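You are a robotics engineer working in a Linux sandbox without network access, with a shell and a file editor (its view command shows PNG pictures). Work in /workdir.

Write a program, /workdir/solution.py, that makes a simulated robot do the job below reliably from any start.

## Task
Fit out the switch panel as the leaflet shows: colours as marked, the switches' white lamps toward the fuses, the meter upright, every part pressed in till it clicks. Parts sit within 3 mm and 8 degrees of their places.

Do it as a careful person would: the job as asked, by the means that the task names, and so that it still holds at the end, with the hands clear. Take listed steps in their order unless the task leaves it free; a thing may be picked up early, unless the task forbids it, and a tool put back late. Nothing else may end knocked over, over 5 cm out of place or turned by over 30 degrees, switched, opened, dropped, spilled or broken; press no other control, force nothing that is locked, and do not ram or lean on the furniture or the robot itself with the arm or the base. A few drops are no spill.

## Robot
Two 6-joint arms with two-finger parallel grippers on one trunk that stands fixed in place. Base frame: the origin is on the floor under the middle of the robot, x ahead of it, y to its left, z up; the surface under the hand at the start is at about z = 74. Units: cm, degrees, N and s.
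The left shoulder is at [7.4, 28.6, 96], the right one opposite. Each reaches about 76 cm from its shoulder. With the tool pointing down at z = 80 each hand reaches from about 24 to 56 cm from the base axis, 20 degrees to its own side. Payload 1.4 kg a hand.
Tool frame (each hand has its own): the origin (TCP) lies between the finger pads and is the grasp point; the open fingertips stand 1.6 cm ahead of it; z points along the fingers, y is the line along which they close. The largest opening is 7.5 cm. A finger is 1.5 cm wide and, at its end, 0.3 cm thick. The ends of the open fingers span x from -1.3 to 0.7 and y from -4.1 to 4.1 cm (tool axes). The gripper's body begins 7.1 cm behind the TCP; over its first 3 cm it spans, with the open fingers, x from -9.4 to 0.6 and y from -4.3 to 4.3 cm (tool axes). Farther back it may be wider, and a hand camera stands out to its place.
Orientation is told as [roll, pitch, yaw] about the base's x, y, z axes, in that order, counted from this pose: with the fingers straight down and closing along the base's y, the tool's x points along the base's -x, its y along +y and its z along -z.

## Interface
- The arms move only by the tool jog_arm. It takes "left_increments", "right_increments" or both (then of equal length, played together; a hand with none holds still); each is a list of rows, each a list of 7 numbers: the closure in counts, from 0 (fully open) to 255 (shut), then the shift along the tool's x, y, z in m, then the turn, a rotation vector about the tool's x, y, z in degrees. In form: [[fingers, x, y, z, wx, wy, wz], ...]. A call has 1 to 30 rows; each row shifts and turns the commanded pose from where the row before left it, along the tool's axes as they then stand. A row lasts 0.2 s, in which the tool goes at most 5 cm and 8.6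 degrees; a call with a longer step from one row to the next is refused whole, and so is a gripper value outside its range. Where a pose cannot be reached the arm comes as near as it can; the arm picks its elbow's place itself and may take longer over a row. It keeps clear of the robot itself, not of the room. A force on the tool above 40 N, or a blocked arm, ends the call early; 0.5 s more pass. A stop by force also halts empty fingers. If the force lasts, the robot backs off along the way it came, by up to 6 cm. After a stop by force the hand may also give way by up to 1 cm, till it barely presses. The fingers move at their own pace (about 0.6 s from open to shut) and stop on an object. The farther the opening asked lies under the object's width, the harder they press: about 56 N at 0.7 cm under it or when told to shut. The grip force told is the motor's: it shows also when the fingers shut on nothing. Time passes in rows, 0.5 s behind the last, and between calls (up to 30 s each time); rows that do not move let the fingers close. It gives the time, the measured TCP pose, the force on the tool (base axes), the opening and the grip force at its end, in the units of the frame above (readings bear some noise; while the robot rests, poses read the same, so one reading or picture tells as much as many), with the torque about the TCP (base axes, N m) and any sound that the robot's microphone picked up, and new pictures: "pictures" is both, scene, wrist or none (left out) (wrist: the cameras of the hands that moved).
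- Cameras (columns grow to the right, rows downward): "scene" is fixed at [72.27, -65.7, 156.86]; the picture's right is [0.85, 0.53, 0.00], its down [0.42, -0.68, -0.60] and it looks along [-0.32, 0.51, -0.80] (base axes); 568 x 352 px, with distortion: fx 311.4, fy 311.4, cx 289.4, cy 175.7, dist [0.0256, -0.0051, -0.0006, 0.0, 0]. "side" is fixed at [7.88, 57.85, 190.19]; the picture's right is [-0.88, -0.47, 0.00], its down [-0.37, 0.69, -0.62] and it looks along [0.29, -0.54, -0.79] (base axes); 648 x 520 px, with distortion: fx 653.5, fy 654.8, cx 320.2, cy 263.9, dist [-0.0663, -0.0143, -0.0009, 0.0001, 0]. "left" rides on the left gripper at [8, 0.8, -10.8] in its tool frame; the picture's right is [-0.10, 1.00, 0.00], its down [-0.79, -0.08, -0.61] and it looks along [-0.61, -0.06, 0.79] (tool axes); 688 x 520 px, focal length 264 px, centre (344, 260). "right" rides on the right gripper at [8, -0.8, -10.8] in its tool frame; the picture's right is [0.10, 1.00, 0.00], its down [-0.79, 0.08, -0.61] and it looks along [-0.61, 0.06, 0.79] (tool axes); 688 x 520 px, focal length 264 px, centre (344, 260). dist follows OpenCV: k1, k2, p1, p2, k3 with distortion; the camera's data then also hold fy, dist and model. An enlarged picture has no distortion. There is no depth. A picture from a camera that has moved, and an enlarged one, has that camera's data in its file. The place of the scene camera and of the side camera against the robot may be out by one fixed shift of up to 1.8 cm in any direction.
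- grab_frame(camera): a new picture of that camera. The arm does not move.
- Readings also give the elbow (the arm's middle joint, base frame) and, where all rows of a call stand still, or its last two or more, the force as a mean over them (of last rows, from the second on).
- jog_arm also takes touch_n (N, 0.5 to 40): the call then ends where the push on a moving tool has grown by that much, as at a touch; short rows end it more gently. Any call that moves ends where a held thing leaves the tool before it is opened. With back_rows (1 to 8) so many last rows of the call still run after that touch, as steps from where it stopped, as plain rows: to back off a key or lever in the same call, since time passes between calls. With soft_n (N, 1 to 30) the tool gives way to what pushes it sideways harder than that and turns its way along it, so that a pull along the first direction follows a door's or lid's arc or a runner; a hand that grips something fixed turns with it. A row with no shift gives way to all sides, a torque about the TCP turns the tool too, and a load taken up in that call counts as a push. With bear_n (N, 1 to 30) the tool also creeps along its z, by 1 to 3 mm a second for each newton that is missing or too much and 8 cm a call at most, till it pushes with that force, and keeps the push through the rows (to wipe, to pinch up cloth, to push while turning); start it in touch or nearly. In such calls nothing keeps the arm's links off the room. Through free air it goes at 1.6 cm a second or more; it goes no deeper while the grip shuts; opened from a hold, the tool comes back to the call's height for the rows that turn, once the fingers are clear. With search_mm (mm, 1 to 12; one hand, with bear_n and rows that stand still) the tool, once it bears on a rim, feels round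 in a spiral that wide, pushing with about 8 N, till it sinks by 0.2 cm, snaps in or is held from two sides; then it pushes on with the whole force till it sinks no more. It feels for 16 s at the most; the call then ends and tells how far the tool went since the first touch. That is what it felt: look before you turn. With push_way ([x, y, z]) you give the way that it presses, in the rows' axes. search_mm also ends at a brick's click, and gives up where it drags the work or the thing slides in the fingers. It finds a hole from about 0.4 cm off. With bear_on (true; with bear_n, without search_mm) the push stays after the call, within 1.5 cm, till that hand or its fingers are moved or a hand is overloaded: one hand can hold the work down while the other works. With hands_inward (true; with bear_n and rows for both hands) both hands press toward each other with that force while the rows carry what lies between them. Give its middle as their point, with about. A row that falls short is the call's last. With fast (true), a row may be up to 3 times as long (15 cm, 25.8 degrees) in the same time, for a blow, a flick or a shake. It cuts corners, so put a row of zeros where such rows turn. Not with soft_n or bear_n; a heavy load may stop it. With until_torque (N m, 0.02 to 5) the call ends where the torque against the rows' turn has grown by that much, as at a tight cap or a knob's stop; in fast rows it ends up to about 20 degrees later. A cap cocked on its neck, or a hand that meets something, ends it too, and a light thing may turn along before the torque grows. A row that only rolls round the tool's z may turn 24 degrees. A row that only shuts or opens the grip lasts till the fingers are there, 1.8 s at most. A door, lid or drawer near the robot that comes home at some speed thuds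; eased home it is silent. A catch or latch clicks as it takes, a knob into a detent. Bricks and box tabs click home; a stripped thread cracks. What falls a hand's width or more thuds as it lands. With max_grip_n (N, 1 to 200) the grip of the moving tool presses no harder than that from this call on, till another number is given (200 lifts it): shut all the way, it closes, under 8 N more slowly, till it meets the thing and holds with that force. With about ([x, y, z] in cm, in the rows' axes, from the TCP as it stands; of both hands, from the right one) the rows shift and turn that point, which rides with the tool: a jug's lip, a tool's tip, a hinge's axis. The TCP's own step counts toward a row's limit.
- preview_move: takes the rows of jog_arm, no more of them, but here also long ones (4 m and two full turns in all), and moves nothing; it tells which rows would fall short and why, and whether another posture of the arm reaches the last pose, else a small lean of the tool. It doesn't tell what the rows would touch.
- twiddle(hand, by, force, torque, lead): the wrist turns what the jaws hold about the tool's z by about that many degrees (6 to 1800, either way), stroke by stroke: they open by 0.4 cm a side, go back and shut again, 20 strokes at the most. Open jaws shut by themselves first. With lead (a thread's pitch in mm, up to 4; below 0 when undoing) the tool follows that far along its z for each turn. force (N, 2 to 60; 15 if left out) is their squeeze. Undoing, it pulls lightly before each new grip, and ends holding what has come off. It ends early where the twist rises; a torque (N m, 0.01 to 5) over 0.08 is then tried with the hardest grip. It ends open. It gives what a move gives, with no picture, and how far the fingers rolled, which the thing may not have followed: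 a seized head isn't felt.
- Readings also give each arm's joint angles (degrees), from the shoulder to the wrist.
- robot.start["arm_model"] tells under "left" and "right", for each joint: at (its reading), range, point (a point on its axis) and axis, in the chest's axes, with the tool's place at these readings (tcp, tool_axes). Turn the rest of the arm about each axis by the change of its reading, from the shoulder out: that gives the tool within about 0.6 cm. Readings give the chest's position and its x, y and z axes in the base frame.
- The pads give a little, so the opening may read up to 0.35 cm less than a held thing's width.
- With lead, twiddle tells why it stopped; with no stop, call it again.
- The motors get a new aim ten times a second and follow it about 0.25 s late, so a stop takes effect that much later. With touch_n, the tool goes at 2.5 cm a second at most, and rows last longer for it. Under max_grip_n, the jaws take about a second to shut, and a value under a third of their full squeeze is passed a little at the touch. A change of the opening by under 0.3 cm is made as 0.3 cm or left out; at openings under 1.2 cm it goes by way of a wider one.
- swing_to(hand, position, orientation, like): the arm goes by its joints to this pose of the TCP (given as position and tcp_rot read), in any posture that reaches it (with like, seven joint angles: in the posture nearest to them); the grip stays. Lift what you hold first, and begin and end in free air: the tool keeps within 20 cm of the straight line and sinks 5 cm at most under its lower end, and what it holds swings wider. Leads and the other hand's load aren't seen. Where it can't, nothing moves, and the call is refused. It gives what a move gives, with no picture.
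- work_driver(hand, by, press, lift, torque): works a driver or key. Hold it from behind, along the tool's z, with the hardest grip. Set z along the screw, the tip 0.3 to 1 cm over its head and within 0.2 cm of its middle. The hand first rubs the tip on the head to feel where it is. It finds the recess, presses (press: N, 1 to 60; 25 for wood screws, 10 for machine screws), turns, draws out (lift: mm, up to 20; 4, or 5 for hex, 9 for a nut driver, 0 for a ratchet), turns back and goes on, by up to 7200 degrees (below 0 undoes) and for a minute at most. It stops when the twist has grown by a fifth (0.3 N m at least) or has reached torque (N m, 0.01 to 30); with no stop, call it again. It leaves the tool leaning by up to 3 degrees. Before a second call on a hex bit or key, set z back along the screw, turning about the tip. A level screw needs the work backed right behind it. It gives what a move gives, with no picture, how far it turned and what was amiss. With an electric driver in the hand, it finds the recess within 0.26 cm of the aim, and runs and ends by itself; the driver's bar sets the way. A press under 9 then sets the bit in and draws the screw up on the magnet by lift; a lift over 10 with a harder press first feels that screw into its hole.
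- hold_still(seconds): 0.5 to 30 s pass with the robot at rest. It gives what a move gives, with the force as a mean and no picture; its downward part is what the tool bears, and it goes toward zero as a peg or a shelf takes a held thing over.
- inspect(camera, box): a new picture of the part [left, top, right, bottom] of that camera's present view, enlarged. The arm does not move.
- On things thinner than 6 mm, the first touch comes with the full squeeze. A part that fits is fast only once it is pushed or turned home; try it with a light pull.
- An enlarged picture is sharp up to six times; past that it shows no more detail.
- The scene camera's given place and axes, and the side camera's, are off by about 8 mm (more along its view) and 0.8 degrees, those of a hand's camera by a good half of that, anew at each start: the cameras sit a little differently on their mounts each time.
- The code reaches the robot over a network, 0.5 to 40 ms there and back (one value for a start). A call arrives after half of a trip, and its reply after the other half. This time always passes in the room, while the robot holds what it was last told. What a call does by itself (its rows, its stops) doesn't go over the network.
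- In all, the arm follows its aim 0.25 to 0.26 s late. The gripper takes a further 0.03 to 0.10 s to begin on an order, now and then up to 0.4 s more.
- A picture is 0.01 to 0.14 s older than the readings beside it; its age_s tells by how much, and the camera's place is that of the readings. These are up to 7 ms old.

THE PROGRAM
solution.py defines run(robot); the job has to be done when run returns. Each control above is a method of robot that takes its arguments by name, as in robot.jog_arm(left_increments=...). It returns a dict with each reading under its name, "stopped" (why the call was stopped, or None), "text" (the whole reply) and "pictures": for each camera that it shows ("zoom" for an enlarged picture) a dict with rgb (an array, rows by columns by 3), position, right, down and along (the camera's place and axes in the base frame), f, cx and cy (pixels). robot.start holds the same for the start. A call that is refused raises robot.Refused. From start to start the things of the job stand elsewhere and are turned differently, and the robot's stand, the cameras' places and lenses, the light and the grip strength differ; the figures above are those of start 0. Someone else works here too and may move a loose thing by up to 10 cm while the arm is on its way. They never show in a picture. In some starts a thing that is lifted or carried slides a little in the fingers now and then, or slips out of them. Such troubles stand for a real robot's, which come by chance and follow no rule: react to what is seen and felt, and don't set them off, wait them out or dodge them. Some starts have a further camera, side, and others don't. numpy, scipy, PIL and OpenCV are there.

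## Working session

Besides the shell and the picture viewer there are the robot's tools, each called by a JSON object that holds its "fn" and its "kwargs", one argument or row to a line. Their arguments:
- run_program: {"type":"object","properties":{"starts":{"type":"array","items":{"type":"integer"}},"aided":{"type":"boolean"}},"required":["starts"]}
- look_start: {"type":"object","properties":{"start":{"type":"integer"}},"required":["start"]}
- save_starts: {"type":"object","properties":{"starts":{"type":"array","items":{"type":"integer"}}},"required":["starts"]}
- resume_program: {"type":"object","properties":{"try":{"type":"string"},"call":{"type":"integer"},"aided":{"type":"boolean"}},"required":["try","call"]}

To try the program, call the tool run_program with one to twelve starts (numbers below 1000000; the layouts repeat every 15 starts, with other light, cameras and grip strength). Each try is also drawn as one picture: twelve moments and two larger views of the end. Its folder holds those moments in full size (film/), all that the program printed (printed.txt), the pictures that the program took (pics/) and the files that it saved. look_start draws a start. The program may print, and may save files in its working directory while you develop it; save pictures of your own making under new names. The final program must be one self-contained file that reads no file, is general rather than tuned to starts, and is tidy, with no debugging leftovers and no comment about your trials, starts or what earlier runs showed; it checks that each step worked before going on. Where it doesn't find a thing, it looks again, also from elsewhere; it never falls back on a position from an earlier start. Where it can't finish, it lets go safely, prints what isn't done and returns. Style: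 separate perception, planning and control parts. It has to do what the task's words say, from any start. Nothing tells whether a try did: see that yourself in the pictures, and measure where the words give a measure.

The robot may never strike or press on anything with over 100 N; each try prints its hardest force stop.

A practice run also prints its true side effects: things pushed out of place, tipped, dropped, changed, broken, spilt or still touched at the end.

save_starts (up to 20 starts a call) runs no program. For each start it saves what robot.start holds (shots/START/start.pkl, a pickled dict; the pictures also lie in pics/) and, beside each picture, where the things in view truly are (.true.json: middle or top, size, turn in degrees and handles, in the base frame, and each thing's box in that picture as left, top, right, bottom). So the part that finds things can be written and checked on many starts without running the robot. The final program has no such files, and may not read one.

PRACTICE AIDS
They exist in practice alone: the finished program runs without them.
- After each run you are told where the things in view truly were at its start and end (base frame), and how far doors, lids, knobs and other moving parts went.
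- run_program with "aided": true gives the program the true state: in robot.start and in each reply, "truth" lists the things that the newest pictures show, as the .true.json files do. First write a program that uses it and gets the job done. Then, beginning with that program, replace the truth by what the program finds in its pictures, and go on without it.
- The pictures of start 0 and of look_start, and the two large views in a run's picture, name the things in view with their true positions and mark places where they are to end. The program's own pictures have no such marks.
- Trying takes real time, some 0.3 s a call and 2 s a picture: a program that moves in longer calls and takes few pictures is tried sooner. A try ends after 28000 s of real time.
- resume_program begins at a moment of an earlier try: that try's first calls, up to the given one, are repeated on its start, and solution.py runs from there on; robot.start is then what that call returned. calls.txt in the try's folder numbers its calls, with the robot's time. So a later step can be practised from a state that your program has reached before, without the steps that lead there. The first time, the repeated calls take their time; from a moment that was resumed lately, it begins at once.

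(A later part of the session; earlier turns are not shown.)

{"fn": "run_program", "kwargs": {
  "starts": [28,29,30,31,32,33,34,35,36,37,38,39]
}}

```text
start 28: the program ran to its end; ended at 2305 s after 906 calls; force stops 0; side effects: none; picture: runs/028_start28/film.png
truly, at the start (base frame, cm): yellow panel switch middle [46.2, 20.7, 75.2], turned 172.0 degrees; orange panel fuse middle [64.3, -19.3, 74.2], turned -146.0 degrees; blue panel switch middle [49.2, 9.7, 75.2], turned -74.0 degrees; red panel fuse middle [50.9, -36.6, 74.2], turned -62.0 degrees; green panel switch middle [30.6, 12.0, 75.2], turned -176.0 degrees; blue panel fuse middle [42.3, -43.1, 74.2], turned 177.0 degrees; red panel switch middle [62.3, 15.4, 75.2], turned -119.0 degrees; yellow panel fuse middle [63.1, -28.9, 74.2], turned 122.0 degrees; volt meter middle [35.4, -31.9, 75.4], turned 32.0 degrees; round power outlet middle [42.7, -33.3, 75.5], turned -142.0 degrees; master key middle [66.9, -44.1, 74.9], turned 168.0 degrees; fuse cover middle [63.7, 8.3, 75.2], turned -179.0 degrees; switch panel middle [48.5, -15.0, 76.4], turned -90.0 degrees; fuse block middle [57.5, -41.2, 74.8], turned -90.0 degrees
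truly, at the end (base frame, cm): yellow panel switch middle [46.2, -4.5, 77.6], turned -89.0 degrees; orange panel fuse middle [52.2, -4.4, 78.8], turned 90.0 degrees; blue panel switch middle [46.3, -8.5, 77.6], turned -89.0 degrees; red panel fuse middle [52.3, -8.4, 78.8], turned 90.0 degrees; green panel switch middle [46.3, -12.5, 77.5], turned -90.0 degrees; blue panel fuse middle [52.3, -12.4, 78.8], turned 91.0 degrees; red panel switch middle [46.3, -16.5, 77.5], turned -89.0 degrees; yellow panel fuse middle [52.3, -16.4, 78.8], turned 90.0 degrees; volt meter middle [52.0, -23.7, 77.4], turned -89.0 degrees; round power outlet middle [46.4, -25.6, 77.3], turned 135.0 degrees; master key middle [46.4, -20.8, 78.1], turned 90.0 degrees; fuse cover middle [52.3, -10.4, 79.0], turned 91.0 degrees

start 29: the program ran to its end; ended at 2266 s after 913 calls; force stops 0; side effects: none; picture: runs/028_start29/film.png
truly, at the start (base frame, cm): yellow panel switch middle [50.6, 16.7, 75.2], turned 16.0 degrees; orange panel fuse middle [37.1, -15.8, 74.2], turned 108.0 degrees; blue panel switch middle [40.4, 12.7, 75.2], turned 5.0 degrees; red panel fuse middle [60.6, -9.2, 74.2], turned -150.0 degrees; green panel switch middle [60.5, 7.4, 75.2], turned -120.0 degrees; blue panel fuse middle [40.6, -25.5, 74.2], turned -73.0 degrees; red panel switch middle [42.3, 35.9, 75.2], turned 64.0 degrees; yellow panel fuse middle [66.6, -41.6, 74.2], turned -54.0 degrees; volt meter middle [65.3, -35.3, 75.4], turned -130.0 degrees; round power outlet middle [33.4, -23.6, 75.5], turned -89.0 degrees; master key middle [28.3, -34.8, 74.9], turned -25.0 degrees; fuse cover middle [74.2, 18.6, 75.2], turned 134.0 degrees; switch panel middle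 [48.5, -5.0, 76.4], turned -90.0 degrees; fuse block middle [57.5, -31.2, 74.8], turned -90.0 degrees
truly, at the end (base frame, cm): yellow panel switch middle [46.5, 5.5, 77.6], turned -90.0 degrees; orange panel fuse middle [52.5, 5.5, 78.8], turned 90.0 degrees; blue panel switch middle [46.5, 1.5, 77.5], turned -90.0 degrees; red panel fuse middle [52.5, 1.5, 78.8], turned 91.0 degrees; green panel switch middle [46.5, -2.5, 77.6], turned -90.0 degrees; blue panel fuse middle [52.5, -2.5, 78.8], turned 90.0 degrees; red panel switch middle [46.5, -6.5, 77.6], turned -90.0 degrees; yellow panel fuse middle [52.5, -6.5, 78.8], turned 91.0 degrees; volt meter middle [52.1, -13.8, 77.4], turned -90.0 degrees; round power outlet middle [46.5, -15.6, 77.3], turned -75.0 degrees; master key middle [46.6, -10.8, 78.1], turned 90.0 degrees; fuse cover middle [52.5, -0.5, 79.0], turned 90.0 degrees

start 30: the program ran to its end; ended at 3466 s after 1326 calls; force stops 0; side effects: none; picture: runs/028_start30/film.png
truly, at the start (base frame, cm): yellow panel switch middle [40.3, 19.5, 75.2], turned -166.0 degrees; orange panel fuse middle [60.8, -14.7, 74.2], turned 112.0 degrees; blue panel switch middle [34.3, -2.0, 75.2], turned 66.0 degrees; red panel fuse middle [66.6, -45.4, 74.2], turned 127.0 degrees; green panel switch middle [49.9, 25.4, 75.2], turned 95.0 degrees; blue panel fuse middle [47.5, -31.6, 74.2], turned 180.0 degrees; red panel switch middle [63.3, 0.7, 75.2], turned -47.0 degrees; yellow panel fuse middle [29.2, -27.2, 74.2], turned -131.0 degrees; volt meter middle [36.2, -38.8, 75.4], turned 109.0 degrees; round power outlet middle [46.8, -46.1, 75.5], turned -113.0 degrees; master key middle [53.5, -32.0, 74.9], turned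 -1.0 degrees; fuse cover middle [65.6, 18.2, 75.2], turned -97.0 degrees; switch panel middle [48.5, -10.0, 76.4], turned -90.0 degrees
truly, at the end (base frame, cm): yellow panel switch middle [46.5, 0.5, 77.6], turned -90.0 degrees; orange panel fuse middle [52.5, 0.5, 78.8], turned -89.0 degrees; blue panel switch middle [46.5, -3.5, 77.5], turned -90.0 degrees; red panel fuse middle [52.5, -3.5, 78.8], turned 88.0 degrees; green panel switch middle [46.5, -7.5, 77.6], turned -90.0 degrees; blue panel fuse middle [52.5, -7.5, 78.8], turned 90.0 degrees; red panel switch middle [46.5, -11.5, 77.6], turned -90.0 degrees; yellow panel fuse middle [52.5, -11.5, 78.8], turned 88.0 degrees; volt meter middle [52.1, -18.8, 77.4], turned -90.0 degrees; round power outlet middle [46.5, -20.6, 77.3], turned -71.0 degrees; master key middle [46.6, -15.8, 78.1], turned 90.0 degrees; fuse cover middle [52.5, -5.5, 79.0], turned 90.0 degrees

start 31: the program ran to its end; ended at 2466 s after 964 calls; force stops 0; side effects: none; picture: runs/028_start31/film.png
truly, at the start (base frame, cm): yellow panel switch middle [47.5, 15.1, 75.2], turned 51.0 degrees; orange panel fuse middle [36.5, -11.0, 74.2], turned 10.0 degrees; blue panel switch middle [37.4, 2.5, 75.2], turned 81.0 degrees; red panel fuse middle [64.9, -16.9, 74.2], turned -58.0 degrees; green panel switch middle [42.1, 24.2, 75.2], turned -38.0 degrees; blue panel fuse middle [45.9, -32.1, 74.2], turned -36.0 degrees; red panel switch middle [29.5, 6.5, 75.2], turned -37.0 degrees; yellow panel fuse middle [66.7, -36.5, 74.2], turned 110.0 degrees; volt meter middle [42.1, -47.9, 75.4], turned 43.0 degrees; round power outlet middle [48.9, -38.5, 75.5], turned -109.0 degrees; master key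 middle [37.9, -27.4, 74.9], turned -133.0 degrees; fuse cover middle [62.8, 5.5, 75.2], turned -110.0 degrees; switch panel middle [48.5, -10.0, 76.4], turned -90.0 degrees; fuse block middle [57.5, -36.2, 74.8], turned -90.0 degrees
truly, at the end (base frame, cm): yellow panel switch middle [46.5, 0.5, 77.6], turned -90.0 degrees; orange panel fuse middle [52.5, 0.5, 78.8], turned 90.0 degrees; blue panel switch middle [46.5, -3.5, 77.6], turned -90.0 degrees; red panel fuse middle [52.5, -3.6, 78.8], turned 91.0 degrees; green panel switch middle [46.5, -7.5, 77.6], turned -90.0 degrees; blue panel fuse middle [52.5, -7.6, 78.8], turned 90.0 degrees; red panel switch middle [46.5, -11.5, 77.5], turned -90.0 degrees; yellow panel fuse middle [52.5, -11.6, 78.8], turned -90.0 degrees; volt meter middle [52.1, -18.8, 77.4], turned -90.0 degrees; round power outlet middle [46.5, -20.6, 77.3], turned -86.0 degrees; master key middle [46.5, -15.8, 78.1], turned 90.0 degrees; fuse cover middle [52.5, -5.5, 79.0], turned -90.0 degrees

start 32: the program ran to its end; ended at 2119 s after 827 calls; force stops 1, the hardest at 40 N; side effects: none; picture: runs/028_start32/film.png
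truly, at the start (base frame, cm): yellow panel switch middle [56.7, 5.5, 75.2], turned -40.0 degrees; orange panel fuse middle [48.7, -61.4, 74.2], turned -22.0 degrees; blue panel switch middle [48.2, 4.8, 75.2], turned 83.0 degrees; red panel fuse middle [28.9, -30.5, 74.2], turned 55.0 degrees; green panel switch middle [65.3, -11.8, 75.2], turned 14.0 degrees; blue panel fuse middle [67.0, -17.6, 74.2], turned -96.0 degrees; red panel switch middle [55.2, 18.1, 75.2], turned -148.0 degrees; yellow panel fuse middle [34.0, -41.6, 74.2], turned 137.0 degrees; volt meter middle [40.0, -56.1, 75.4], turned 45.0 degrees; round power outlet middle [48.5, -38.7, 75.5], turned -19.0 degrees; master key middle [62.1, -25.3, 74.9], turned 123.0 degrees; fuse cover middle [63.2, 0.7, 75.2], turned -98.0 degrees; switch panel middle [48.5, -15.0, 76.4], turned -90.0 degrees; fuse block middle [57.5, -41.2, 74.8], turned -90.0 degrees
truly, at the end (base frame, cm): yellow panel switch middle [46.3, -4.6, 77.5], turned -90.0 degrees; blue panel switch middle [46.3, -8.6, 77.6], turned -90.0 degrees; red panel fuse middle [52.3, -8.6, 78.8], turned 90.0 degrees; green panel switch middle [46.3, -12.6, 77.6], turned -90.0 degrees; blue panel fuse middle [52.3, -12.6, 78.8], turned 90.0 degrees; red panel switch middle [46.3, -16.6, 77.6], turned -90.0 degrees; yellow panel fuse middle [52.3, -16.6, 78.8], turned 90.0 degrees; volt meter middle [51.8, -24.0, 77.4], turned -90.0 degrees; round power outlet middle [46.2, -25.7, 77.3], turned -13.0 degrees; master key middle [46.3, -20.9, 78.1], turned 90.0 degrees; fuse cover middle [52.3, -10.6, 79.0], turned -90.0 degrees

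start 33: the program ran to its end; ended at 2537 s after 996 calls; force stops 0; side effects: none; picture: runs/028_start33/film.png
truly, at the start (base frame, cm): yellow panel switch middle [34.9, 12.2, 75.2], turned 144.0 degrees; orange panel fuse middle [69.6, -35.0, 74.2], turned -89.0 degrees; blue panel switch middle [49.2, 17.3, 75.2], turned 105.0 degrees; red panel fuse middle [63.4, -9.0, 74.2], turned 88.0 degrees; green panel switch middle [45.4, 30.1, 75.2], turned -91.0 degrees; blue panel fuse middle [51.3, -38.1, 74.2], turned -151.0 degrees; red panel switch middle [57.1, 16.4, 75.2], turned -46.0 degrees; yellow panel fuse middle [63.9, -32.8, 74.2], turned -15.0 degrees; volt meter middle [44.0, -49.8, 75.4], turned -115.0 degrees; round power outlet middle [40.3, -31.0, 75.5], turned 128.0 degrees; master key middle [65.3, -25.8, 74.9], turned -114.0 degrees; fuse cover middle [62.2, 2.0, 75.2], turned 116.0 degrees; switch panel middle [48.5, -10.0, 76.4], turned -90.0 degrees; fuse block middle [57.5, -36.2, 74.8], turned -90.0 degrees
truly, at the end (base frame, cm): yellow panel switch middle [46.4, 0.5, 77.6], turned -90.0 degrees; orange panel fuse middle [52.4, 0.5, 78.8], turned 90.0 degrees; blue panel switch middle [46.5, -3.5, 77.6], turned -90.0 degrees; red panel fuse middle [52.5, -3.5, 78.8], turned 90.0 degrees; green panel switch middle [46.5, -7.5, 77.6], turned -90.0 degrees; blue panel fuse middle [52.5, -7.5, 78.8], turned 90.0 degrees; red panel switch middle [46.5, -11.5, 77.6], turned -90.0 degrees; yellow panel fuse middle [52.5, -11.5, 78.9], turned 91.0 degrees; volt meter middle [52.2, -18.7, 77.4], turned -90.0 degrees; round power outlet middle [46.6, -20.6, 77.3], turned -171.0 degrees; master key middle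 [46.6, -15.8, 78.1], turned 91.0 degrees; fuse cover middle [52.5, -5.5, 79.0], turned 90.0 degrees

start 34: the program ran to its end; ended at 2853 s after 1112 calls; force stops 0; side effects: none; picture: runs/028_start34/film.png
truly, at the start (base frame, cm): yellow panel switch middle [33.3, 17.5, 75.2], turned -158.0 degrees; orange panel fuse middle [53.8, -33.8, 74.2], turned 161.0 degrees; blue panel switch middle [70.3, 35.8, 75.2], turned -164.0 degrees; red panel fuse middle [51.0, -24.6, 74.2], turned -85.0 degrees; green panel switch middle [56.4, 26.0, 75.2], turned -107.0 degrees; blue panel fuse middle [75.3, -29.1, 74.2], turned -145.0 degrees; red panel switch middle [43.7, 29.0, 75.2], turned 136.0 degrees; yellow panel fuse middle [70.2, -20.5, 74.2], turned 34.0 degrees; volt meter middle [65.4, -1.8, 75.4], turned -130.0 degrees; round power outlet middle [41.1, -2.8, 75.5], turned 147.0 degrees; master key middle [61.8, -39.7, 74.9], turned -40.0 degrees; fuse cover middle [70.0, 15.7, 75.2], turned 96.0 degrees; switch panel middle [53.5, 5.0, 76.4], turned -90.0 degrees
truly, at the end (base frame, cm): yellow panel switch middle [51.1, 15.4, 77.6], turned -90.0 degrees; orange panel fuse middle [57.1, 15.4, 78.8], turned 90.0 degrees; blue panel switch middle [51.1, 11.4, 77.6], turned -90.0 degrees; red panel fuse middle [57.1, 11.4, 78.8], turned -90.0 degrees; green panel switch middle [51.1, 7.4, 77.6], turned -91.0 degrees; blue panel fuse middle [57.1, 7.4, 78.8], turned 90.0 degrees; red panel switch middle [51.1, 3.5, 77.6], turned -90.0 degrees; yellow panel fuse middle [57.1, 3.4, 78.8], turned 90.0 degrees; volt meter middle [56.7, -3.9, 77.4], turned -90.0 degrees; round power outlet middle [51.1, -5.7, 77.3], turned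 28.0 degrees; master key middle [51.2, -0.8, 78.1], turned 90.0 degrees; fuse cover middle [57.1, 9.4, 79.0], turned 90.0 degrees

start 35: the program ran to its end; ended at 2762 s after 1079 calls; force stops 2, the hardest at 40 N; side effects: none; picture: runs/028_start35/film.png
truly, at the start (base frame, cm): yellow panel switch middle [36.2, 30.2, 75.2], turned -84.0 degrees; orange panel fuse middle [36.7, -14.9, 74.2], turned 42.0 degrees; blue panel switch middle [47.4, 36.0, 75.2], turned -45.0 degrees; red panel fuse middle [57.1, 13.2, 74.2], turned -83.0 degrees; green panel switch middle [62.1, 24.6, 75.2], turned 60.0 degrees; blue panel fuse middle [35.5, 11.5, 74.2], turned 28.0 degrees; red panel switch middle [62.4, 11.7, 75.2], turned 146.0 degrees; yellow panel fuse middle [77.2, -15.2, 74.2], turned -108.0 degrees; volt meter middle [32.8, -3.5, 75.4], turned -125.0 degrees; round power outlet middle [43.9, -29.1, 75.5], turned -79.0 degrees; master key middle [61.4, -1.8, 74.9], turned -55.0 degrees; fuse cover middle [60.5, 44.0, 75.2], turned 119.0 degrees; switch panel middle [48.5, 10.0, 76.4], turned -90.0 degrees; fuse block middle [57.5, -16.2, 74.8], turned -90.0 degrees
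truly, at the end (base frame, cm): yellow panel switch middle [45.6, 20.7, 77.6], turned -88.0 degrees; orange panel fuse middle [51.6, 20.9, 78.8], turned 91.0 degrees; blue panel switch middle [45.7, 16.7, 77.5], turned -88.0 degrees; red panel fuse middle [51.7, 16.9, 78.8], turned 92.0 degrees; green panel switch middle [45.8, 12.7, 77.5], turned -88.0 degrees; blue panel fuse middle [51.8, 12.9, 78.8], turned 92.0 degrees; red panel switch middle [45.9, 8.7, 77.5], turned -88.0 degrees; yellow panel fuse middle [51.9, 8.9, 78.8], turned 91.0 degrees; volt meter middle [51.7, 1.6, 77.4], turned -88.0 degrees; round power outlet middle [46.2, -0.4, 77.3], turned -161.0 degrees; master key middle [46.1, 4.3, 78.2], turned 92.0 degrees; fuse cover middle [51.8, 14.9, 79.0], turned 92.0 degrees

start 36: the program ran to its end; ended at 2379 s after 941 calls; force stops 0; side effects: none; picture: runs/028_start36/film.png
truly, at the start (base frame, cm): yellow panel switch middle [62.1, 14.5, 75.2], turned 10.0 degrees; orange panel fuse middle [64.2, -14.5, 74.2], turned -45.0 degrees; blue panel switch middle [36.2, 9.5, 75.2], turned 144.0 degrees; red panel fuse middle [37.8, -39.9, 74.2], turned 127.0 degrees; green panel switch middle [63.8, -25.5, 75.2], turned 142.0 degrees; blue panel fuse middle [65.0, -44.1, 74.2], turned 6.0 degrees; red panel switch middle [52.5, 9.7, 75.2], turned -30.0 degrees; yellow panel fuse middle [69.1, -56.1, 74.2], turned -154.0 degrees; volt meter middle [33.0, -26.1, 75.4], turned 143.0 degrees; round power outlet middle [49.1, -52.5, 75.5], turned -15.0 degrees; master key middle [36.5, -46.8, 74.9], turned -25.0 degrees; fuse cover middle [62.2, -1.7, 75.2], turned -102.0 degrees; switch panel middle [48.5, -15.0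, 76.4], turned -90.0 degrees; fuse block middle [57.5, -41.2, 74.8], turned -90.0 degrees
truly, at the end (base frame, cm): yellow panel switch middle [46.3, -4.6, 77.6], turned -89.0 degrees; orange panel fuse middle [52.3, -4.7, 78.8], turned 88.0 degrees; blue panel switch middle [46.3, -8.6, 77.6], turned -90.0 degrees; red panel fuse middle [52.3, -8.7, 78.8], turned 90.0 degrees; green panel switch middle [46.2, -12.6, 77.5], turned -90.0 degrees; blue panel fuse middle [52.2, -12.7, 78.8], turned 90.0 degrees; red panel switch middle [46.2, -16.6, 77.6], turned -90.0 degrees; yellow panel fuse middle [52.2, -16.7, 78.8], turned 90.0 degrees; volt meter middle [51.8, -23.9, 77.4], turned -90.0 degrees; round power outlet middle [46.2, -25.7, 77.3], turned 52.0 degrees; master key middle [46.2, -20.9, 78.1], turned 90.0 degrees; fuse cover middle [52.2, -10.7, 79.0], turned -90.0 degrees; fuse block middle [57.5, -41.2, 74.8], turned -90.0 degrees

start 37: the program ran to its end; ended at 2560 s after 979 calls; force stops 0; side effects: none; picture: runs/028_start37/film.png
truly, at the start (base frame, cm): yellow panel switch middle [49.7, 19.9, 75.2], turned -4.0 degrees; orange panel fuse middle [34.7, -14.9, 74.2], turned 170.0 degrees; blue panel switch middle [64.2, -4.9, 75.2], turned 22.0 degrees; red panel fuse middle [58.1, -0.1, 74.2], turned -11.0 degrees; green panel switch middle [28.8, 17.0, 75.2], turned 133.0 degrees; blue panel fuse middle [65.1, -13.0, 74.2], turned 56.0 degrees; red panel switch middle [54.3, 14.1, 75.2], turned 90.0 degrees; yellow panel fuse middle [37.3, -20.7, 74.2], turned -63.0 degrees; volt meter middle [64.5, -31.3, 75.4], turned -180.0 degrees; round power outlet middle [32.4, -36.9, 75.5], turned -83.0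 degrees; master key middle [49.2, -29.9, 74.9], turned 14.0 degrees; fuse cover middle [60.4, 29.7, 75.2], turned -96.0 degrees; switch panel middle [48.5, -5.0, 76.4], turned -90.0 degrees; fuse block middle [57.5, -31.2, 74.8], turned -90.0 degrees
truly, at the end (base frame, cm): yellow panel switch middle [46.5, 5.5, 77.6], turned -90.0 degrees; orange panel fuse middle [52.5, 5.5, 78.9], turned 91.0 degrees; blue panel switch middle [46.5, 1.5, 77.5], turned -90.0 degrees; red panel fuse middle [14.1, -78.6, 74.2], turned -124.0 degrees; green panel switch middle [46.5, -2.5, 77.5], turned -90.0 degrees; blue panel fuse middle [52.5, -2.5, 78.8], turned 91.0 degrees; red panel switch middle [46.5, -6.5, 77.6], turned -90.0 degrees; yellow panel fuse middle [52.5, -6.5, 78.9], turned 90.0 degrees; volt meter middle [52.1, -13.8, 77.4], turned -90.0 degrees; round power outlet middle [46.5, -15.6, 77.3], turned -10.0 degrees; master key middle [46.6, -10.8, 78.1], turned 90.0 degrees; fuse cover middle [60.4, 29.7, 75.2], turned -96.0 degrees

start 38: the program ran to its end; ended at 2740 s after 1048 calls; force stops 1, the hardest at 40 N; side effects: panel switch lights on the floor; picture: runs/028_start38/film.png
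truly, at the start (base frame, cm): yellow panel switch middle [54.7, 16.7, 75.2], turned -10.0 degrees; orange panel fuse middle [67.0, -18.0, 74.2], turned -142.0 degrees; blue panel switch middle [49.8, 7.1, 75.2], turned 44.0 degrees; red panel fuse middle [43.2, -37.6, 74.2], turned -180.0 degrees; green panel switch middle [42.5, 20.5, 75.2], turned -76.0 degrees; blue panel fuse middle [49.0, -52.6, 74.2], turned 49.0 degrees; red panel switch middle [39.1, 4.0, 75.2], turned -42.0 degrees; yellow panel fuse middle [62.5, -36.1, 74.2], turned 93.0 degrees; volt meter middle [62.4, -3.2, 75.4], turned -34.0 degrees; round power outlet middle [48.2, -38.1, 75.5], turned 71.0 degrees; master key middle [27.8, -25.1, 74.9], turned -29.0 degrees; fuse cover middle [62.1, 12.4, 75.2], turned -97.0 degrees; switch panel middle [48.5, -15.0, 76.4], turned -90.0 degrees; fuse block middle [57.5, -41.2, 74.8], turned -90.0 degrees
truly, at the end (base frame, cm): yellow panel switch middle [-102.9, 78.4, 1.2], turned -47.0 degrees; orange panel fuse middle [52.6, -4.7, 78.8], turned 89.0 degrees; blue panel switch middle [46.5, -8.6, 77.6], turned -91.0 degrees; red panel fuse middle [52.5, -8.7, 78.8], turned 89.0 degrees; green panel switch middle [46.5, -12.6, 77.6], turned -91.0 degrees; blue panel fuse middle [52.5, -12.7, 78.8], turned 90.0 degrees; red panel switch middle [46.4, -16.6, 77.5], turned -91.0 degrees; yellow panel fuse middle [52.4, -16.7, 78.8], turned 90.0 degrees; volt meter middle [52.0, -24.0, 77.4], turned -91.0 degrees; round power outlet middle [46.4, -25.7, 77.3], turned 170.0 degrees; master key middle [46.5, -21.0, 78.1], turned 89.0 degrees; fuse cover middle [52.5, -10.7, 79.0], turned 89.0 degrees

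start 39: the program ran to its end; ended at 2340 s after 911 calls; force stops 0; side effects: none; picture: runs/028_start39/film.png
truly, at the start (base frame, cm): yellow panel switch middle [41.5, 6.9, 75.2], turned -94.0 degrees; orange panel fuse middle [67.0, -14.8, 74.2], turned -77.0 degrees; blue panel switch middle [57.7, 19.4, 75.2], turned -82.0 degrees; red panel fuse middle [62.0, -30.5, 74.2], turned -58.0 degrees; green panel switch middle [39.3, 17.0, 75.2], turned 68.0 degrees; blue panel fuse middle [65.4, -19.0, 74.2], turned -104.0 degrees; red panel switch middle [74.5, 5.9, 75.2], turned 106.0 degrees; yellow panel fuse middle [37.4, -25.2, 74.2], turned 17.0 degrees; volt meter middle [35.8, -44.3, 75.4], turned -71.0 degrees; round power outlet middle [39.8, -37.1, 75.5], turned 72.0 degrees; master key middle [52.1, -47.2, 75.1], turned 37.0 degrees; fuse cover middle [58.7, 5.7, 75.2], turned -21.0 degrees; switch panel middle [48.5, -15.0, 76.4], turned -90.0 degrees; fuse block middle [55.9, -45.4, 74.8], turned -82.0 degrees
truly, at the end (base frame, cm): yellow panel switch middle [46.4, -4.5, 77.5], turned -90.0 degrees; orange panel fuse middle [52.4, -4.5, 78.8], turned 90.0 degrees; blue panel switch middle [46.4, -8.5, 77.6], turned -90.0 degrees; red panel fuse middle [52.4, -8.5, 78.8], turned 90.0 degrees; green panel switch middle [46.4, -12.5, 77.6], turned -90.0 degrees; blue panel fuse middle [52.4, -12.5, 78.8], turned 90.0 degrees; red panel switch middle [46.4, -16.5, 77.6], turned -90.0 degrees; yellow panel fuse middle [52.4, -16.5, 78.8], turned 90.0 degrees; volt meter middle [52.0, -23.8, 77.4], turned -90.0 degrees; round power outlet middle [46.4, -25.6, 77.3], turned 152.0 degrees; master key middle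 [46.4, -20.8, 78.1], turned 90.0 degrees; fuse cover middle [52.4, -10.5, 79.0], turned -90.0 degrees
```

```bash
cd /workdir; grep -H -E "RESULT|Setback|EXCEPTION" runs/028_start*/log.txt | cut -c1-220; for s in 32 37 38; do echo == $s; tail -5 runs/028_start$s/printed.txt; done
```

```text
runs/028_start28/log.txt:   -> RESULT orange fuse done=True proud=0.00 panel[ 47.55 -14.51] -89.0
runs/028_start28/log.txt:   -> RESULT red fuse done=True proud=0.00 panel[ 47.56 -14.56] -89.0
runs/028_start28/log.txt:   -> RESULT blue fuse done=True proud=0.00 panel[ 47.5  -14.49] -88.9
runs/028_start28/log.txt:   -> RESULT yellow fuse done=True proud=0.00 panel[ 47.5  -14.52] -88.9
runs/028_start28/log.txt:Setback: stopped in row 30 (left hand): the held thing left the tool; the commanded pose is now the measured one
runs/028_start28/log.txt:Setback: the fuse cover is not in the hand
runs/028_start28/log.txt:   -> RESULT fuse cover done=True proud=0.00 panel[ 47.52 -14.58] -89.0
runs/028_start28/log.txt:   -> RESULT yellow switch done=True proud=0.00 panel[ 47.52 -14.48] -89.0
runs/028_start28/log.txt:   -> RESULT blue switch done=True proud=0.00 panel[ 47.54 -14.51] -89.0
runs/028_start28/log.txt:   -> RESULT green switch done=True proud=0.00 panel[ 47.55 -14.58] -88.9
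runs/028_start28/log.txt:   -> RESULT red switch done=True proud=0.00 panel[ 47.55 -14.58] -88.9
runs/028_start28/log.txt:   -> RESULT volt meter done=True proud=0.00 panel[ 47.47 -14.53] -89.0
runs/028_start28/log.txt:   -> RESULT power outlet done=True proud=0.00 panel[ 47.5  -14.62] -89.2
runs/028_start28/log.txt:   -> RESULT master key done=True proud=0.00 panel[ 47.5  -14.58] -89.0
runs/028_start29/log.txt:   -> RESULT orange fuse done=True proud=0.00 panel[47.64 -4.99] -90.1
runs/028_start29/log.txt:   -> RESULT red fuse done=True proud=0.00 panel[47.6  -5.03] -90.1
runs/028_start29/log.txt:   -> RESULT blue fuse done=True proud=0.00 panel[47.66 -4.97] -90.2
runs/028_start29/log.txt:   -> RESULT yellow fuse done=True proud=0.00 panel[47.71 -4.98] -90.1
runs/028_start29/log.txt:   -> RESULT fuse cover done=True proud=0.00 panel[47.68 -4.94] -90.1
runs/028_start29/log.txt:   -> RESULT yellow switch done=True proud=0.00 panel[47.69 -4.98] -89.9
runs/028_start29/log.txt:Setback: stopped in row 2 (left hand): the held thing left the tool; the commanded pose is now the measured one
runs/028_start29/log.txt:   -> RESULT blue switch done=True proud=0.00 panel[47.68 -4.99] -90.0
runs/028_start29/log.txt:   -> RESULT green switch done=True proud=0.00 panel[47.66 -4.9 ] -90.0
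runs/028_start29/log.txt:   -> RESULT red switch done=True proud=0.00 panel[47.62 -4.92] -90.0
runs/028_start29/log.txt:   -> RESULT volt meter done=True proud=0.00 panel[47.68 -4.99] -90.1
runs/028_start29/log.txt:   -> RESULT power outlet done=True proud=0.00 panel[47.63 -5.  ] -90.0
runs/028_start29/log.txt:   -> RESULT master key done=True proud=0.00 panel[47.54 -4.94] -90.0
runs/028_start30/log.txt:Setback: the orange fuse does not stand in its place
runs/028_start30/log.txt:Setback: the orange fuse is not in the hand
runs/028_start30/log.txt:Setback: the orange fuse is not where it was
runs/028_start30/log.txt:Setback: the orange fuse is not where it was
runs/028_start30/log.txt:Setback: the orange fuse is not where it was
runs/028_start30/log.txt:Setback: the fingers do not get round the orange fuse
runs/028_start30/log.txt:Setback: the orange fuse is not to be seen
runs/028_start30/log.txt:   -> RESULT orange fuse done=True proud=0.00 panel[47.66 -9.75] -89.7
runs/028_start30/log.txt:Setback: stopped in row 3 (right hand): the held thing left the tool; the commanded pose is now the measured one
runs/028_start30/log.txt:   -> RESULT red fuse done=True proud=0.00 panel[47.6  -9.73] -89.6
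runs/028_start30/log.txt:   -> RESULT blue fuse done=True proud=0.00 panel[47.62 -9.69] -89.7
runs/028_start30/log.txt:   -> RESULT yellow fuse done=True proud=0.00 panel[47.59 -9.68] -89.6
runs/028_start30/log.txt:   -> RESULT fuse cover done=True proud=0.00 panel[47.6  -9.72] -89.6
runs/028_start30/log.txt:   -> RESULT yellow switch done=True proud=0.00 panel[47.66 -9.74] -89.6
runs/028_start30/log.txt:   -> RESULT blue switch done=True proud=0.00 panel[47.62 -9.74] -89.7
runs/028_start30/log.txt:   -> RESULT green switch done=True proud=0.00 panel[47.65 -9.71] -89.6
runs/028_start30/log.txt:   -> RESULT red switch done=True proud=0.00 panel[47.63 -9.7 ] -89.6
runs/028_start30/log.txt:   -> RESULT volt meter done=True proud=0.00 panel[47.63 -9.69] -89.7
runs/028_start30/log.txt:   -> RESULT power outlet done=True proud=0.00 panel[47.62 -9.66] -89.5
runs/028_start30/log.txt:   -> RESULT master key done=True proud=0.00 panel[47.66 -9.73] -89.6
runs/028_start31/log.txt:   -> RESULT orange fuse done=True proud=0.00 panel[ 49.12 -10.13] -90.6
runs/028_start31/log.txt:   -> RESULT red fuse done=True proud=0.00 panel[ 49.13 -10.18] -90.6
runs/028_start31/log.txt:   -> RESULT blue fuse done=True proud=0.00 panel[ 49.14 -10.13] -90.4
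runs/028_start31/log.txt:Setback: the yellow fuse does not stand in its place
runs/028_start31/log.txt:   -> RESULT yellow fuse done=True proud=0.00 panel[ 49.19 -10.23] -90.6
runs/028_start31/log.txt:   -> RESULT fuse cover done=True proud=0.00 panel[ 49.09 -10.15] -90.5
runs/028_start31/log.txt:   -> RESULT yellow switch done=True proud=0.00 panel[ 49.1  -10.11] -90.6
runs/028_start31/log.txt:   -> RESULT blue switch done=True proud=0.00 panel[ 49.04 -10.09] -90.5
runs/028_start31/log.txt:   -> RESULT green switch done=True proud=0.00 panel[ 49.05 -10.09] -90.5
runs/028_start31/log.txt:   -> RESULT red switch done=True proud=0.00 panel[ 49.08 -10.17] -90.5
runs/028_start31/log.txt:   -> RESULT volt meter done=True proud=0.00 panel[ 49.12 -10.2 ] -90.5
runs/028_start31/log.txt:   -> RESULT power outlet done=True proud=0.00 panel[ 49.12 -10.19] -90.5
runs/028_start31/log.txt:   -> RESULT master key done=True proud=0.00 panel[ 49.04 -10.15] -90.4
runs/028_start32/log.txt:   -> RESULT orange fuse done=True proud=0.00 panel[ 48.16 -15.58] -90.4
runs/028_start32/log.txt:   -> RESULT red fuse done=True proud=0.00 panel[ 48.1  -15.53] -90.3
runs/028_start32/log.txt:   -> RESULT blue fuse done=True proud=0.00 panel[ 48.07 -15.55] -90.1
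runs/028_start32/log.txt:   -> RESULT yellow fuse done=True proud=0.00 panel[ 47.97 -15.59] -90.6
runs/028_start32/log.txt:   -> RESULT fuse cover done=True proud=0.00 panel[ 47.96 -15.67] -90.6
runs/028_start32/log.txt:   -> RESULT yellow switch done=True proud=0.00 panel[ 47.93 -15.59] -90.5
runs/028_start32/log.txt:   -> RESULT blue switch done=True proud=0.00 panel[ 47.96 -15.53] -90.5
runs/028_start32/log.txt:   -> RESULT green switch done=True proud=0.00 panel[ 47.99 -15.65] -90.7
runs/028_start32/log.txt:   -> RESULT red switch done=True proud=0.00 panel[ 47.99 -15.7 ] -90.6
runs/028_start32/log.txt:   -> RESULT volt meter done=True proud=0.00 panel[ 47.95 -15.62] -90.7
runs/028_start32/log.txt:   -> RESULT power outlet done=True proud=0.00 panel[ 47.96 -15.62] -90.6
runs/028_start32/log.txt:   -> RESULT master key done=True proud=0.00 panel[ 47.94 -15.64] -90.6
runs/028_start33/log.txt:   -> RESULT orange fuse done=True proud=0.00 panel[ 49.22 -10.59] -90.6
runs/028_start33/log.txt:   -> RESULT red fuse done=True proud=0.00 panel[ 49.21 -10.58] -90.6
runs/028_start33/log.txt:Setback: the blue fuse is not where it was
runs/028_start33/log.txt:Setback: the blue fuse is not in the hand
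runs/028_start33/log.txt:   -> RESULT blue fuse done=True proud=0.00 panel[ 49.23 -10.61] -90.4
runs/028_start33/log.txt:   -> RESULT yellow fuse done=True proud=0.00 panel[ 49.24 -10.61] -90.5
runs/028_start33/log.txt:   -> RESULT fuse cover done=True proud=0.00 panel[ 49.17 -10.56] -90.3
runs/028_start33/log.txt:Setback: the fingers do not get round the yellow switch
runs/028_start33/log.txt:   -> RESULT yellow switch done=True proud=0.00 panel[ 49.16 -10.47] -90.2
runs/028_start33/log.txt:   -> RESULT blue switch done=True proud=0.00 panel[ 49.18 -10.53] -90.3
runs/028_start33/log.txt:   -> RESULT green switch done=True proud=0.00 panel[ 49.24 -10.57] -90.3
runs/028_start33/log.txt:   -> RESULT red switch done=True proud=0.00 panel[ 49.18 -10.49] -90.3
runs/028_start33/log.txt:   -> RESULT volt meter done=True proud=0.00 panel[ 49.14 -10.48] -90.1
runs/028_start33/log.txt:   -> RESULT power outlet done=True proud=0.00 panel[ 49.19 -10.52] -90.2
runs/028_start33/log.txt:   -> RESULT master key done=True proud=0.00 panel[ 49.21 -10.54] -90.3
runs/028_start34/log.txt:   -> RESULT orange fuse done=True proud=0.00 panel[54.55  4.95] -89.4
runs/028_start34/log.txt:Setback: the red fuse does not stand in its place
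runs/028_start34/log.txt:   -> RESULT red fuse done=True proud=0.00 panel[55.01  4.82] -89.1
runs/028_start34/log.txt:   -> RESULT blue fuse done=True proud=0.00 panel[54.66  4.92] -88.9
runs/028_start34/log.txt:   -> RESULT yellow fuse done=True proud=0.00 panel[54.71  4.87] -88.9
runs/028_start34/log.txt:Setback: a pose is out of reach
runs/028_start34/log.txt:Setback: a pose is out of reach
runs/028_start34/log.txt:   -> RESULT fuse cover done=True proud=0.00 panel[54.55  4.96] -88.9
runs/028_start34/log.txt:   -> RESULT yellow switch done=True proud=0.00 panel[54.34  4.95] -89.0
runs/028_start34/log.txt:   -> RESULT blue switch done=True proud=0.00 panel[54.34  5.04] -88.9
runs/028_start34/log.txt:   -> RESULT green switch done=True proud=0.00 panel[54.35  4.92] -89.0
runs/028_start34/log.txt:   -> RESULT red switch done=True proud=0.00 panel[54.43  4.97] -88.9
runs/028_start34/log.txt:   -> RESULT volt meter done=True proud=0.00 panel[54.07  4.86] -89.7
runs/028_start34/log.txt:   -> RESULT power outlet done=True proud=0.00 panel[54.04  4.93] -89.7
runs/028_start34/log.txt:   -> RESULT master key done=True proud=0.00 panel[54.04  4.91] -89.7
runs/028_start35/log.txt:   -> RESULT orange fuse done=True proud=0.00 panel[47.38  9.83] -89.6
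runs/028_start35/log.txt:   -> RESULT red fuse done=True proud=0.00 panel[47.33  9.72] -89.6
runs/028_start35/log.txt:   -> RESULT blue fuse done=True proud=0.00 panel[47.1   9.92] -88.4
runs/028_start35/log.txt:   -> RESULT yellow fuse done=True proud=0.00 panel[46.98 10.  ] -88.3
runs/028_start35/log.txt:Setback: the fingers do not get round the fuse cover
runs/028_start35/log.txt:Setback: a pose is out of reach
runs/028_start35/log.txt:Setback: a pose is out of reach
runs/028_start35/log.txt:Setback: stopped in row 15 (left hand): the force on the tool passed its limit at 40 N (the readings are from after the stop); the commanded pose is now the measured one
runs/028_start35/log.txt:Setback: a pose is out of reach
runs/028_start35/log.txt:Setback: a pose is out of reach
runs/028_start35/log.txt:   -> RESULT fuse cover done=True proud=0.00 panel[46.98  9.98] -88.3
runs/028_start35/log.txt:   -> RESULT yellow switch done=True proud=0.00 panel[47.    9.98] -88.4
runs/028_start35/log.txt:   -> RESULT blue switch done=True proud=0.00 panel[46.95  9.96] -88.4
runs/028_start35/log.txt:   -> RESULT green switch done=True proud=0.00 panel[46.98  9.95] -88.4
runs/028_start35/log.txt:Setback: the fingers do not get round the red switch
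runs/028_start35/log.txt:   -> RESULT red switch done=True proud=0.00 panel[46.93  9.86] -88.5
runs/028_start35/log.txt:   -> RESULT volt meter done=True proud=0.00 panel[46.87  9.94] -88.7
runs/028_start35/log.txt:   -> RESULT power outlet done=True proud=0.00 panel[46.78 10.04] -88.6
runs/028_start35/log.txt:Setback: the fingers do not get round the master key
runs/028_start35/log.txt:   -> RESULT master key done=True proud=0.00 panel[46.84  9.98] -88.6
runs/028_start36/log.txt:   -> RESULT orange fuse done=True proud=0.00 panel[ 47.39 -14.54] -89.9
runs/028_start36/log.txt:   -> RESULT red fuse done=True proud=0.00 panel[ 47.32 -14.54] -89.3
runs/028_start36/log.txt:   -> RESULT blue fuse done=True proud=0.00 panel[ 47.38 -14.61] -89.4
runs/028_start36/log.txt:   -> RESULT yellow fuse done=True proud=0.00 panel[ 47.16 -14.68] -90.0
runs/028_start36/log.txt:Setback: the fingers do not get round the fuse cover
runs/028_start36/log.txt:   -> RESULT fuse cover done=True proud=0.00 panel[ 47.17 -14.64] -89.9
runs/028_start36/log.txt:   -> RESULT yellow switch done=True proud=0.00 panel[ 47.03 -14.67] -90.0
runs/028_start36/log.txt:   -> RESULT blue switch done=True proud=0.00 panel[ 46.98 -14.7 ] -89.9
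runs/028_start36/log.txt:   -> RESULT green switch done=True proud=0.00 panel[ 47.02 -14.76] -90.0
runs/028_start36/log.txt:   -> RESULT red switch done=True proud=0.00 panel[ 47.03 -14.74] -90.0
runs/028_start36/log.txt:   -> RESULT volt meter done=True proud=0.00 panel[ 47.04 -14.77] -90.0
runs/028_start36/log.txt:   -> RESULT power outlet done=True proud=0.00 panel[ 46.97 -14.81] -90.0
runs/028_start36/log.txt:   -> RESULT master key done=True proud=0.00 panel[ 46.97 -14.69] -89.9
runs/028_start37/log.txt:   -> RESULT orange fuse done=True proud=0.00 panel[48.33 -5.26] -90.2
runs/028_start37/log.txt:Setback: the red fuse is not where it was
runs/028_start37/log.txt:Setback: the red fuse is not in the hand
runs/028_start37/log.txt:Setback: the red fuse is not to be seen
runs/028_start37/log.txt:Setback: the red fuse is not to be seen
runs/028_start37/log.txt:Setback: the red fuse is not to be seen
runs/028_start37/log.txt:   -> RESULT red fuse done=False proud=9.00 panel[48.33 -5.26] -90.2
runs/028_start37/log.txt:   -> RESULT blue fuse done=True proud=0.00 panel[48.38 -5.3 ] -90.1
runs/028_start37/log.txt:   -> RESULT yellow fuse done=True proud=0.00 panel[48.36 -5.21] -90.1
runs/028_start37/log.txt:   -> RESULT yellow switch done=True proud=0.00 panel[48.28 -5.31] -90.3
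runs/028_start37/log.txt:   -> RESULT blue switch done=True proud=0.00 panel[48.35 -5.26] -90.1
runs/028_start37/log.txt:   -> RESULT green switch done=True proud=0.00 panel[48.34 -5.22] -90.2
runs/028_start37/log.txt:   -> RESULT red switch done=True proud=0.00 panel[48.41 -5.24] -90.1
runs/028_start37/log.txt:   -> RESULT volt meter done=True proud=0.00 panel[48.4  -5.24] -90.2
runs/028_start37/log.txt:   -> RESULT power outlet done=True proud=0.00 panel[48.34 -5.24] -90.1
runs/028_start37/log.txt:   -> RESULT master key done=True proud=0.00 panel[48.38 -5.25] -90.1
runs/028_start38/log.txt:Setback: the orange fuse is not in the hand
runs/028_start38/log.txt:   -> RESULT orange fuse done=True proud=0.00 panel[ 48.53 -15.02] -90.1
runs/028_start38/log.txt:   -> RESULT red fuse done=True proud=0.00 panel[ 48.51 -15.03] -90.1
runs/028_start38/log.txt:   -> RESULT blue fuse done=True proud=0.00 panel[ 48.52 -15.  ] -90.1
runs/028_start38/log.txt:   -> RESULT yellow fuse done=True proud=0.00 panel[ 48.56 -15.1 ] -90.2
runs/028_start38/log.txt:   -> RESULT fuse cover done=True proud=0.00 panel[ 48.51 -15.07] -90.2
runs/028_start38/log.txt:Setback: stopped in row 30 (left hand): the held thing left the tool; the commanded pose is now the measured one
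runs/028_start38/log.txt:Setback: the yellow switch is not in the hand
runs/028_start38/log.txt:Setback: the yellow switch is not to be seen
runs/028_start38/log.txt:Setback: the yellow switch is not to be seen
runs/028_start38/log.txt:Setback: the yellow switch is not to be seen
runs/028_start38/log.txt:   -> RESULT yellow switch done=False proud=9.00 panel[ 48.51 -15.07] -90.2
runs/028_start38/log.txt:   -> RESULT blue switch done=True proud=0.00 panel[ 48.55 -15.  ] -90.1
runs/028_start38/log.txt:   -> RESULT green switch done=True proud=0.00 panel[ 48.58 -15.04] -90.2
runs/028_start38/log.txt:   -> RESULT red switch done=True proud=0.00 panel[ 48.57 -15.07] -90.2
runs/028_start38/log.txt:   -> RESULT volt meter done=True proud=0.00 panel[ 48.52 -15.11] -90.4
runs/028_start38/log.txt:   -> RESULT power outlet done=True proud=0.00 panel[ 48.53 -15.17] -90.6
runs/028_start38/log.txt:   -> RESULT master key done=True proud=0.00 panel[ 48.47 -15.13] -90.5
runs/028_start39/log.txt:   -> RESULT orange fuse done=True proud=0.00 panel[ 49.14 -15.5 ] -90.3
runs/028_start39/log.txt:   -> RESULT red fuse done=True proud=0.00 panel[ 49.08 -15.36] -90.1
runs/028_start39/log.txt:   -> RESULT blue fuse done=True proud=0.00 panel[ 49.11 -15.45] -90.2
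runs/028_start39/log.txt:   -> RESULT yellow fuse done=True proud=0.00 panel[ 49.05 -15.43] -90.3
runs/028_start39/log.txt:   -> RESULT fuse cover done=True proud=0.00 panel[ 49.02 -15.48] -90.3
runs/028_start39/log.txt:   -> RESULT yellow switch done=True proud=0.00 panel[ 49.06 -15.5 ] -90.4
runs/028_start39/log.txt:   -> RESULT blue switch done=True proud=0.00 panel[ 49.12 -15.49] -90.3
runs/028_start39/log.txt:   -> RESULT green switch done=True proud=0.00 panel[ 49.06 -15.42] -90.3
runs/028_start39/log.txt:   -> RESULT red switch done=True proud=0.00 panel[ 49.09 -15.42] -90.4
runs/028_start39/log.txt:   -> RESULT volt meter done=True proud=0.00 panel[ 49.03 -15.44] -90.4
runs/028_start39/log.txt:   -> RESULT power outlet done=True proud=0.00 panel[ 49.06 -15.43] -90.4
runs/028_start39/log.txt:   -> RESULT master key done=True proud=0.00 panel[ 49.02 -15.45] -90.4
== 32
== 37
== 38
```

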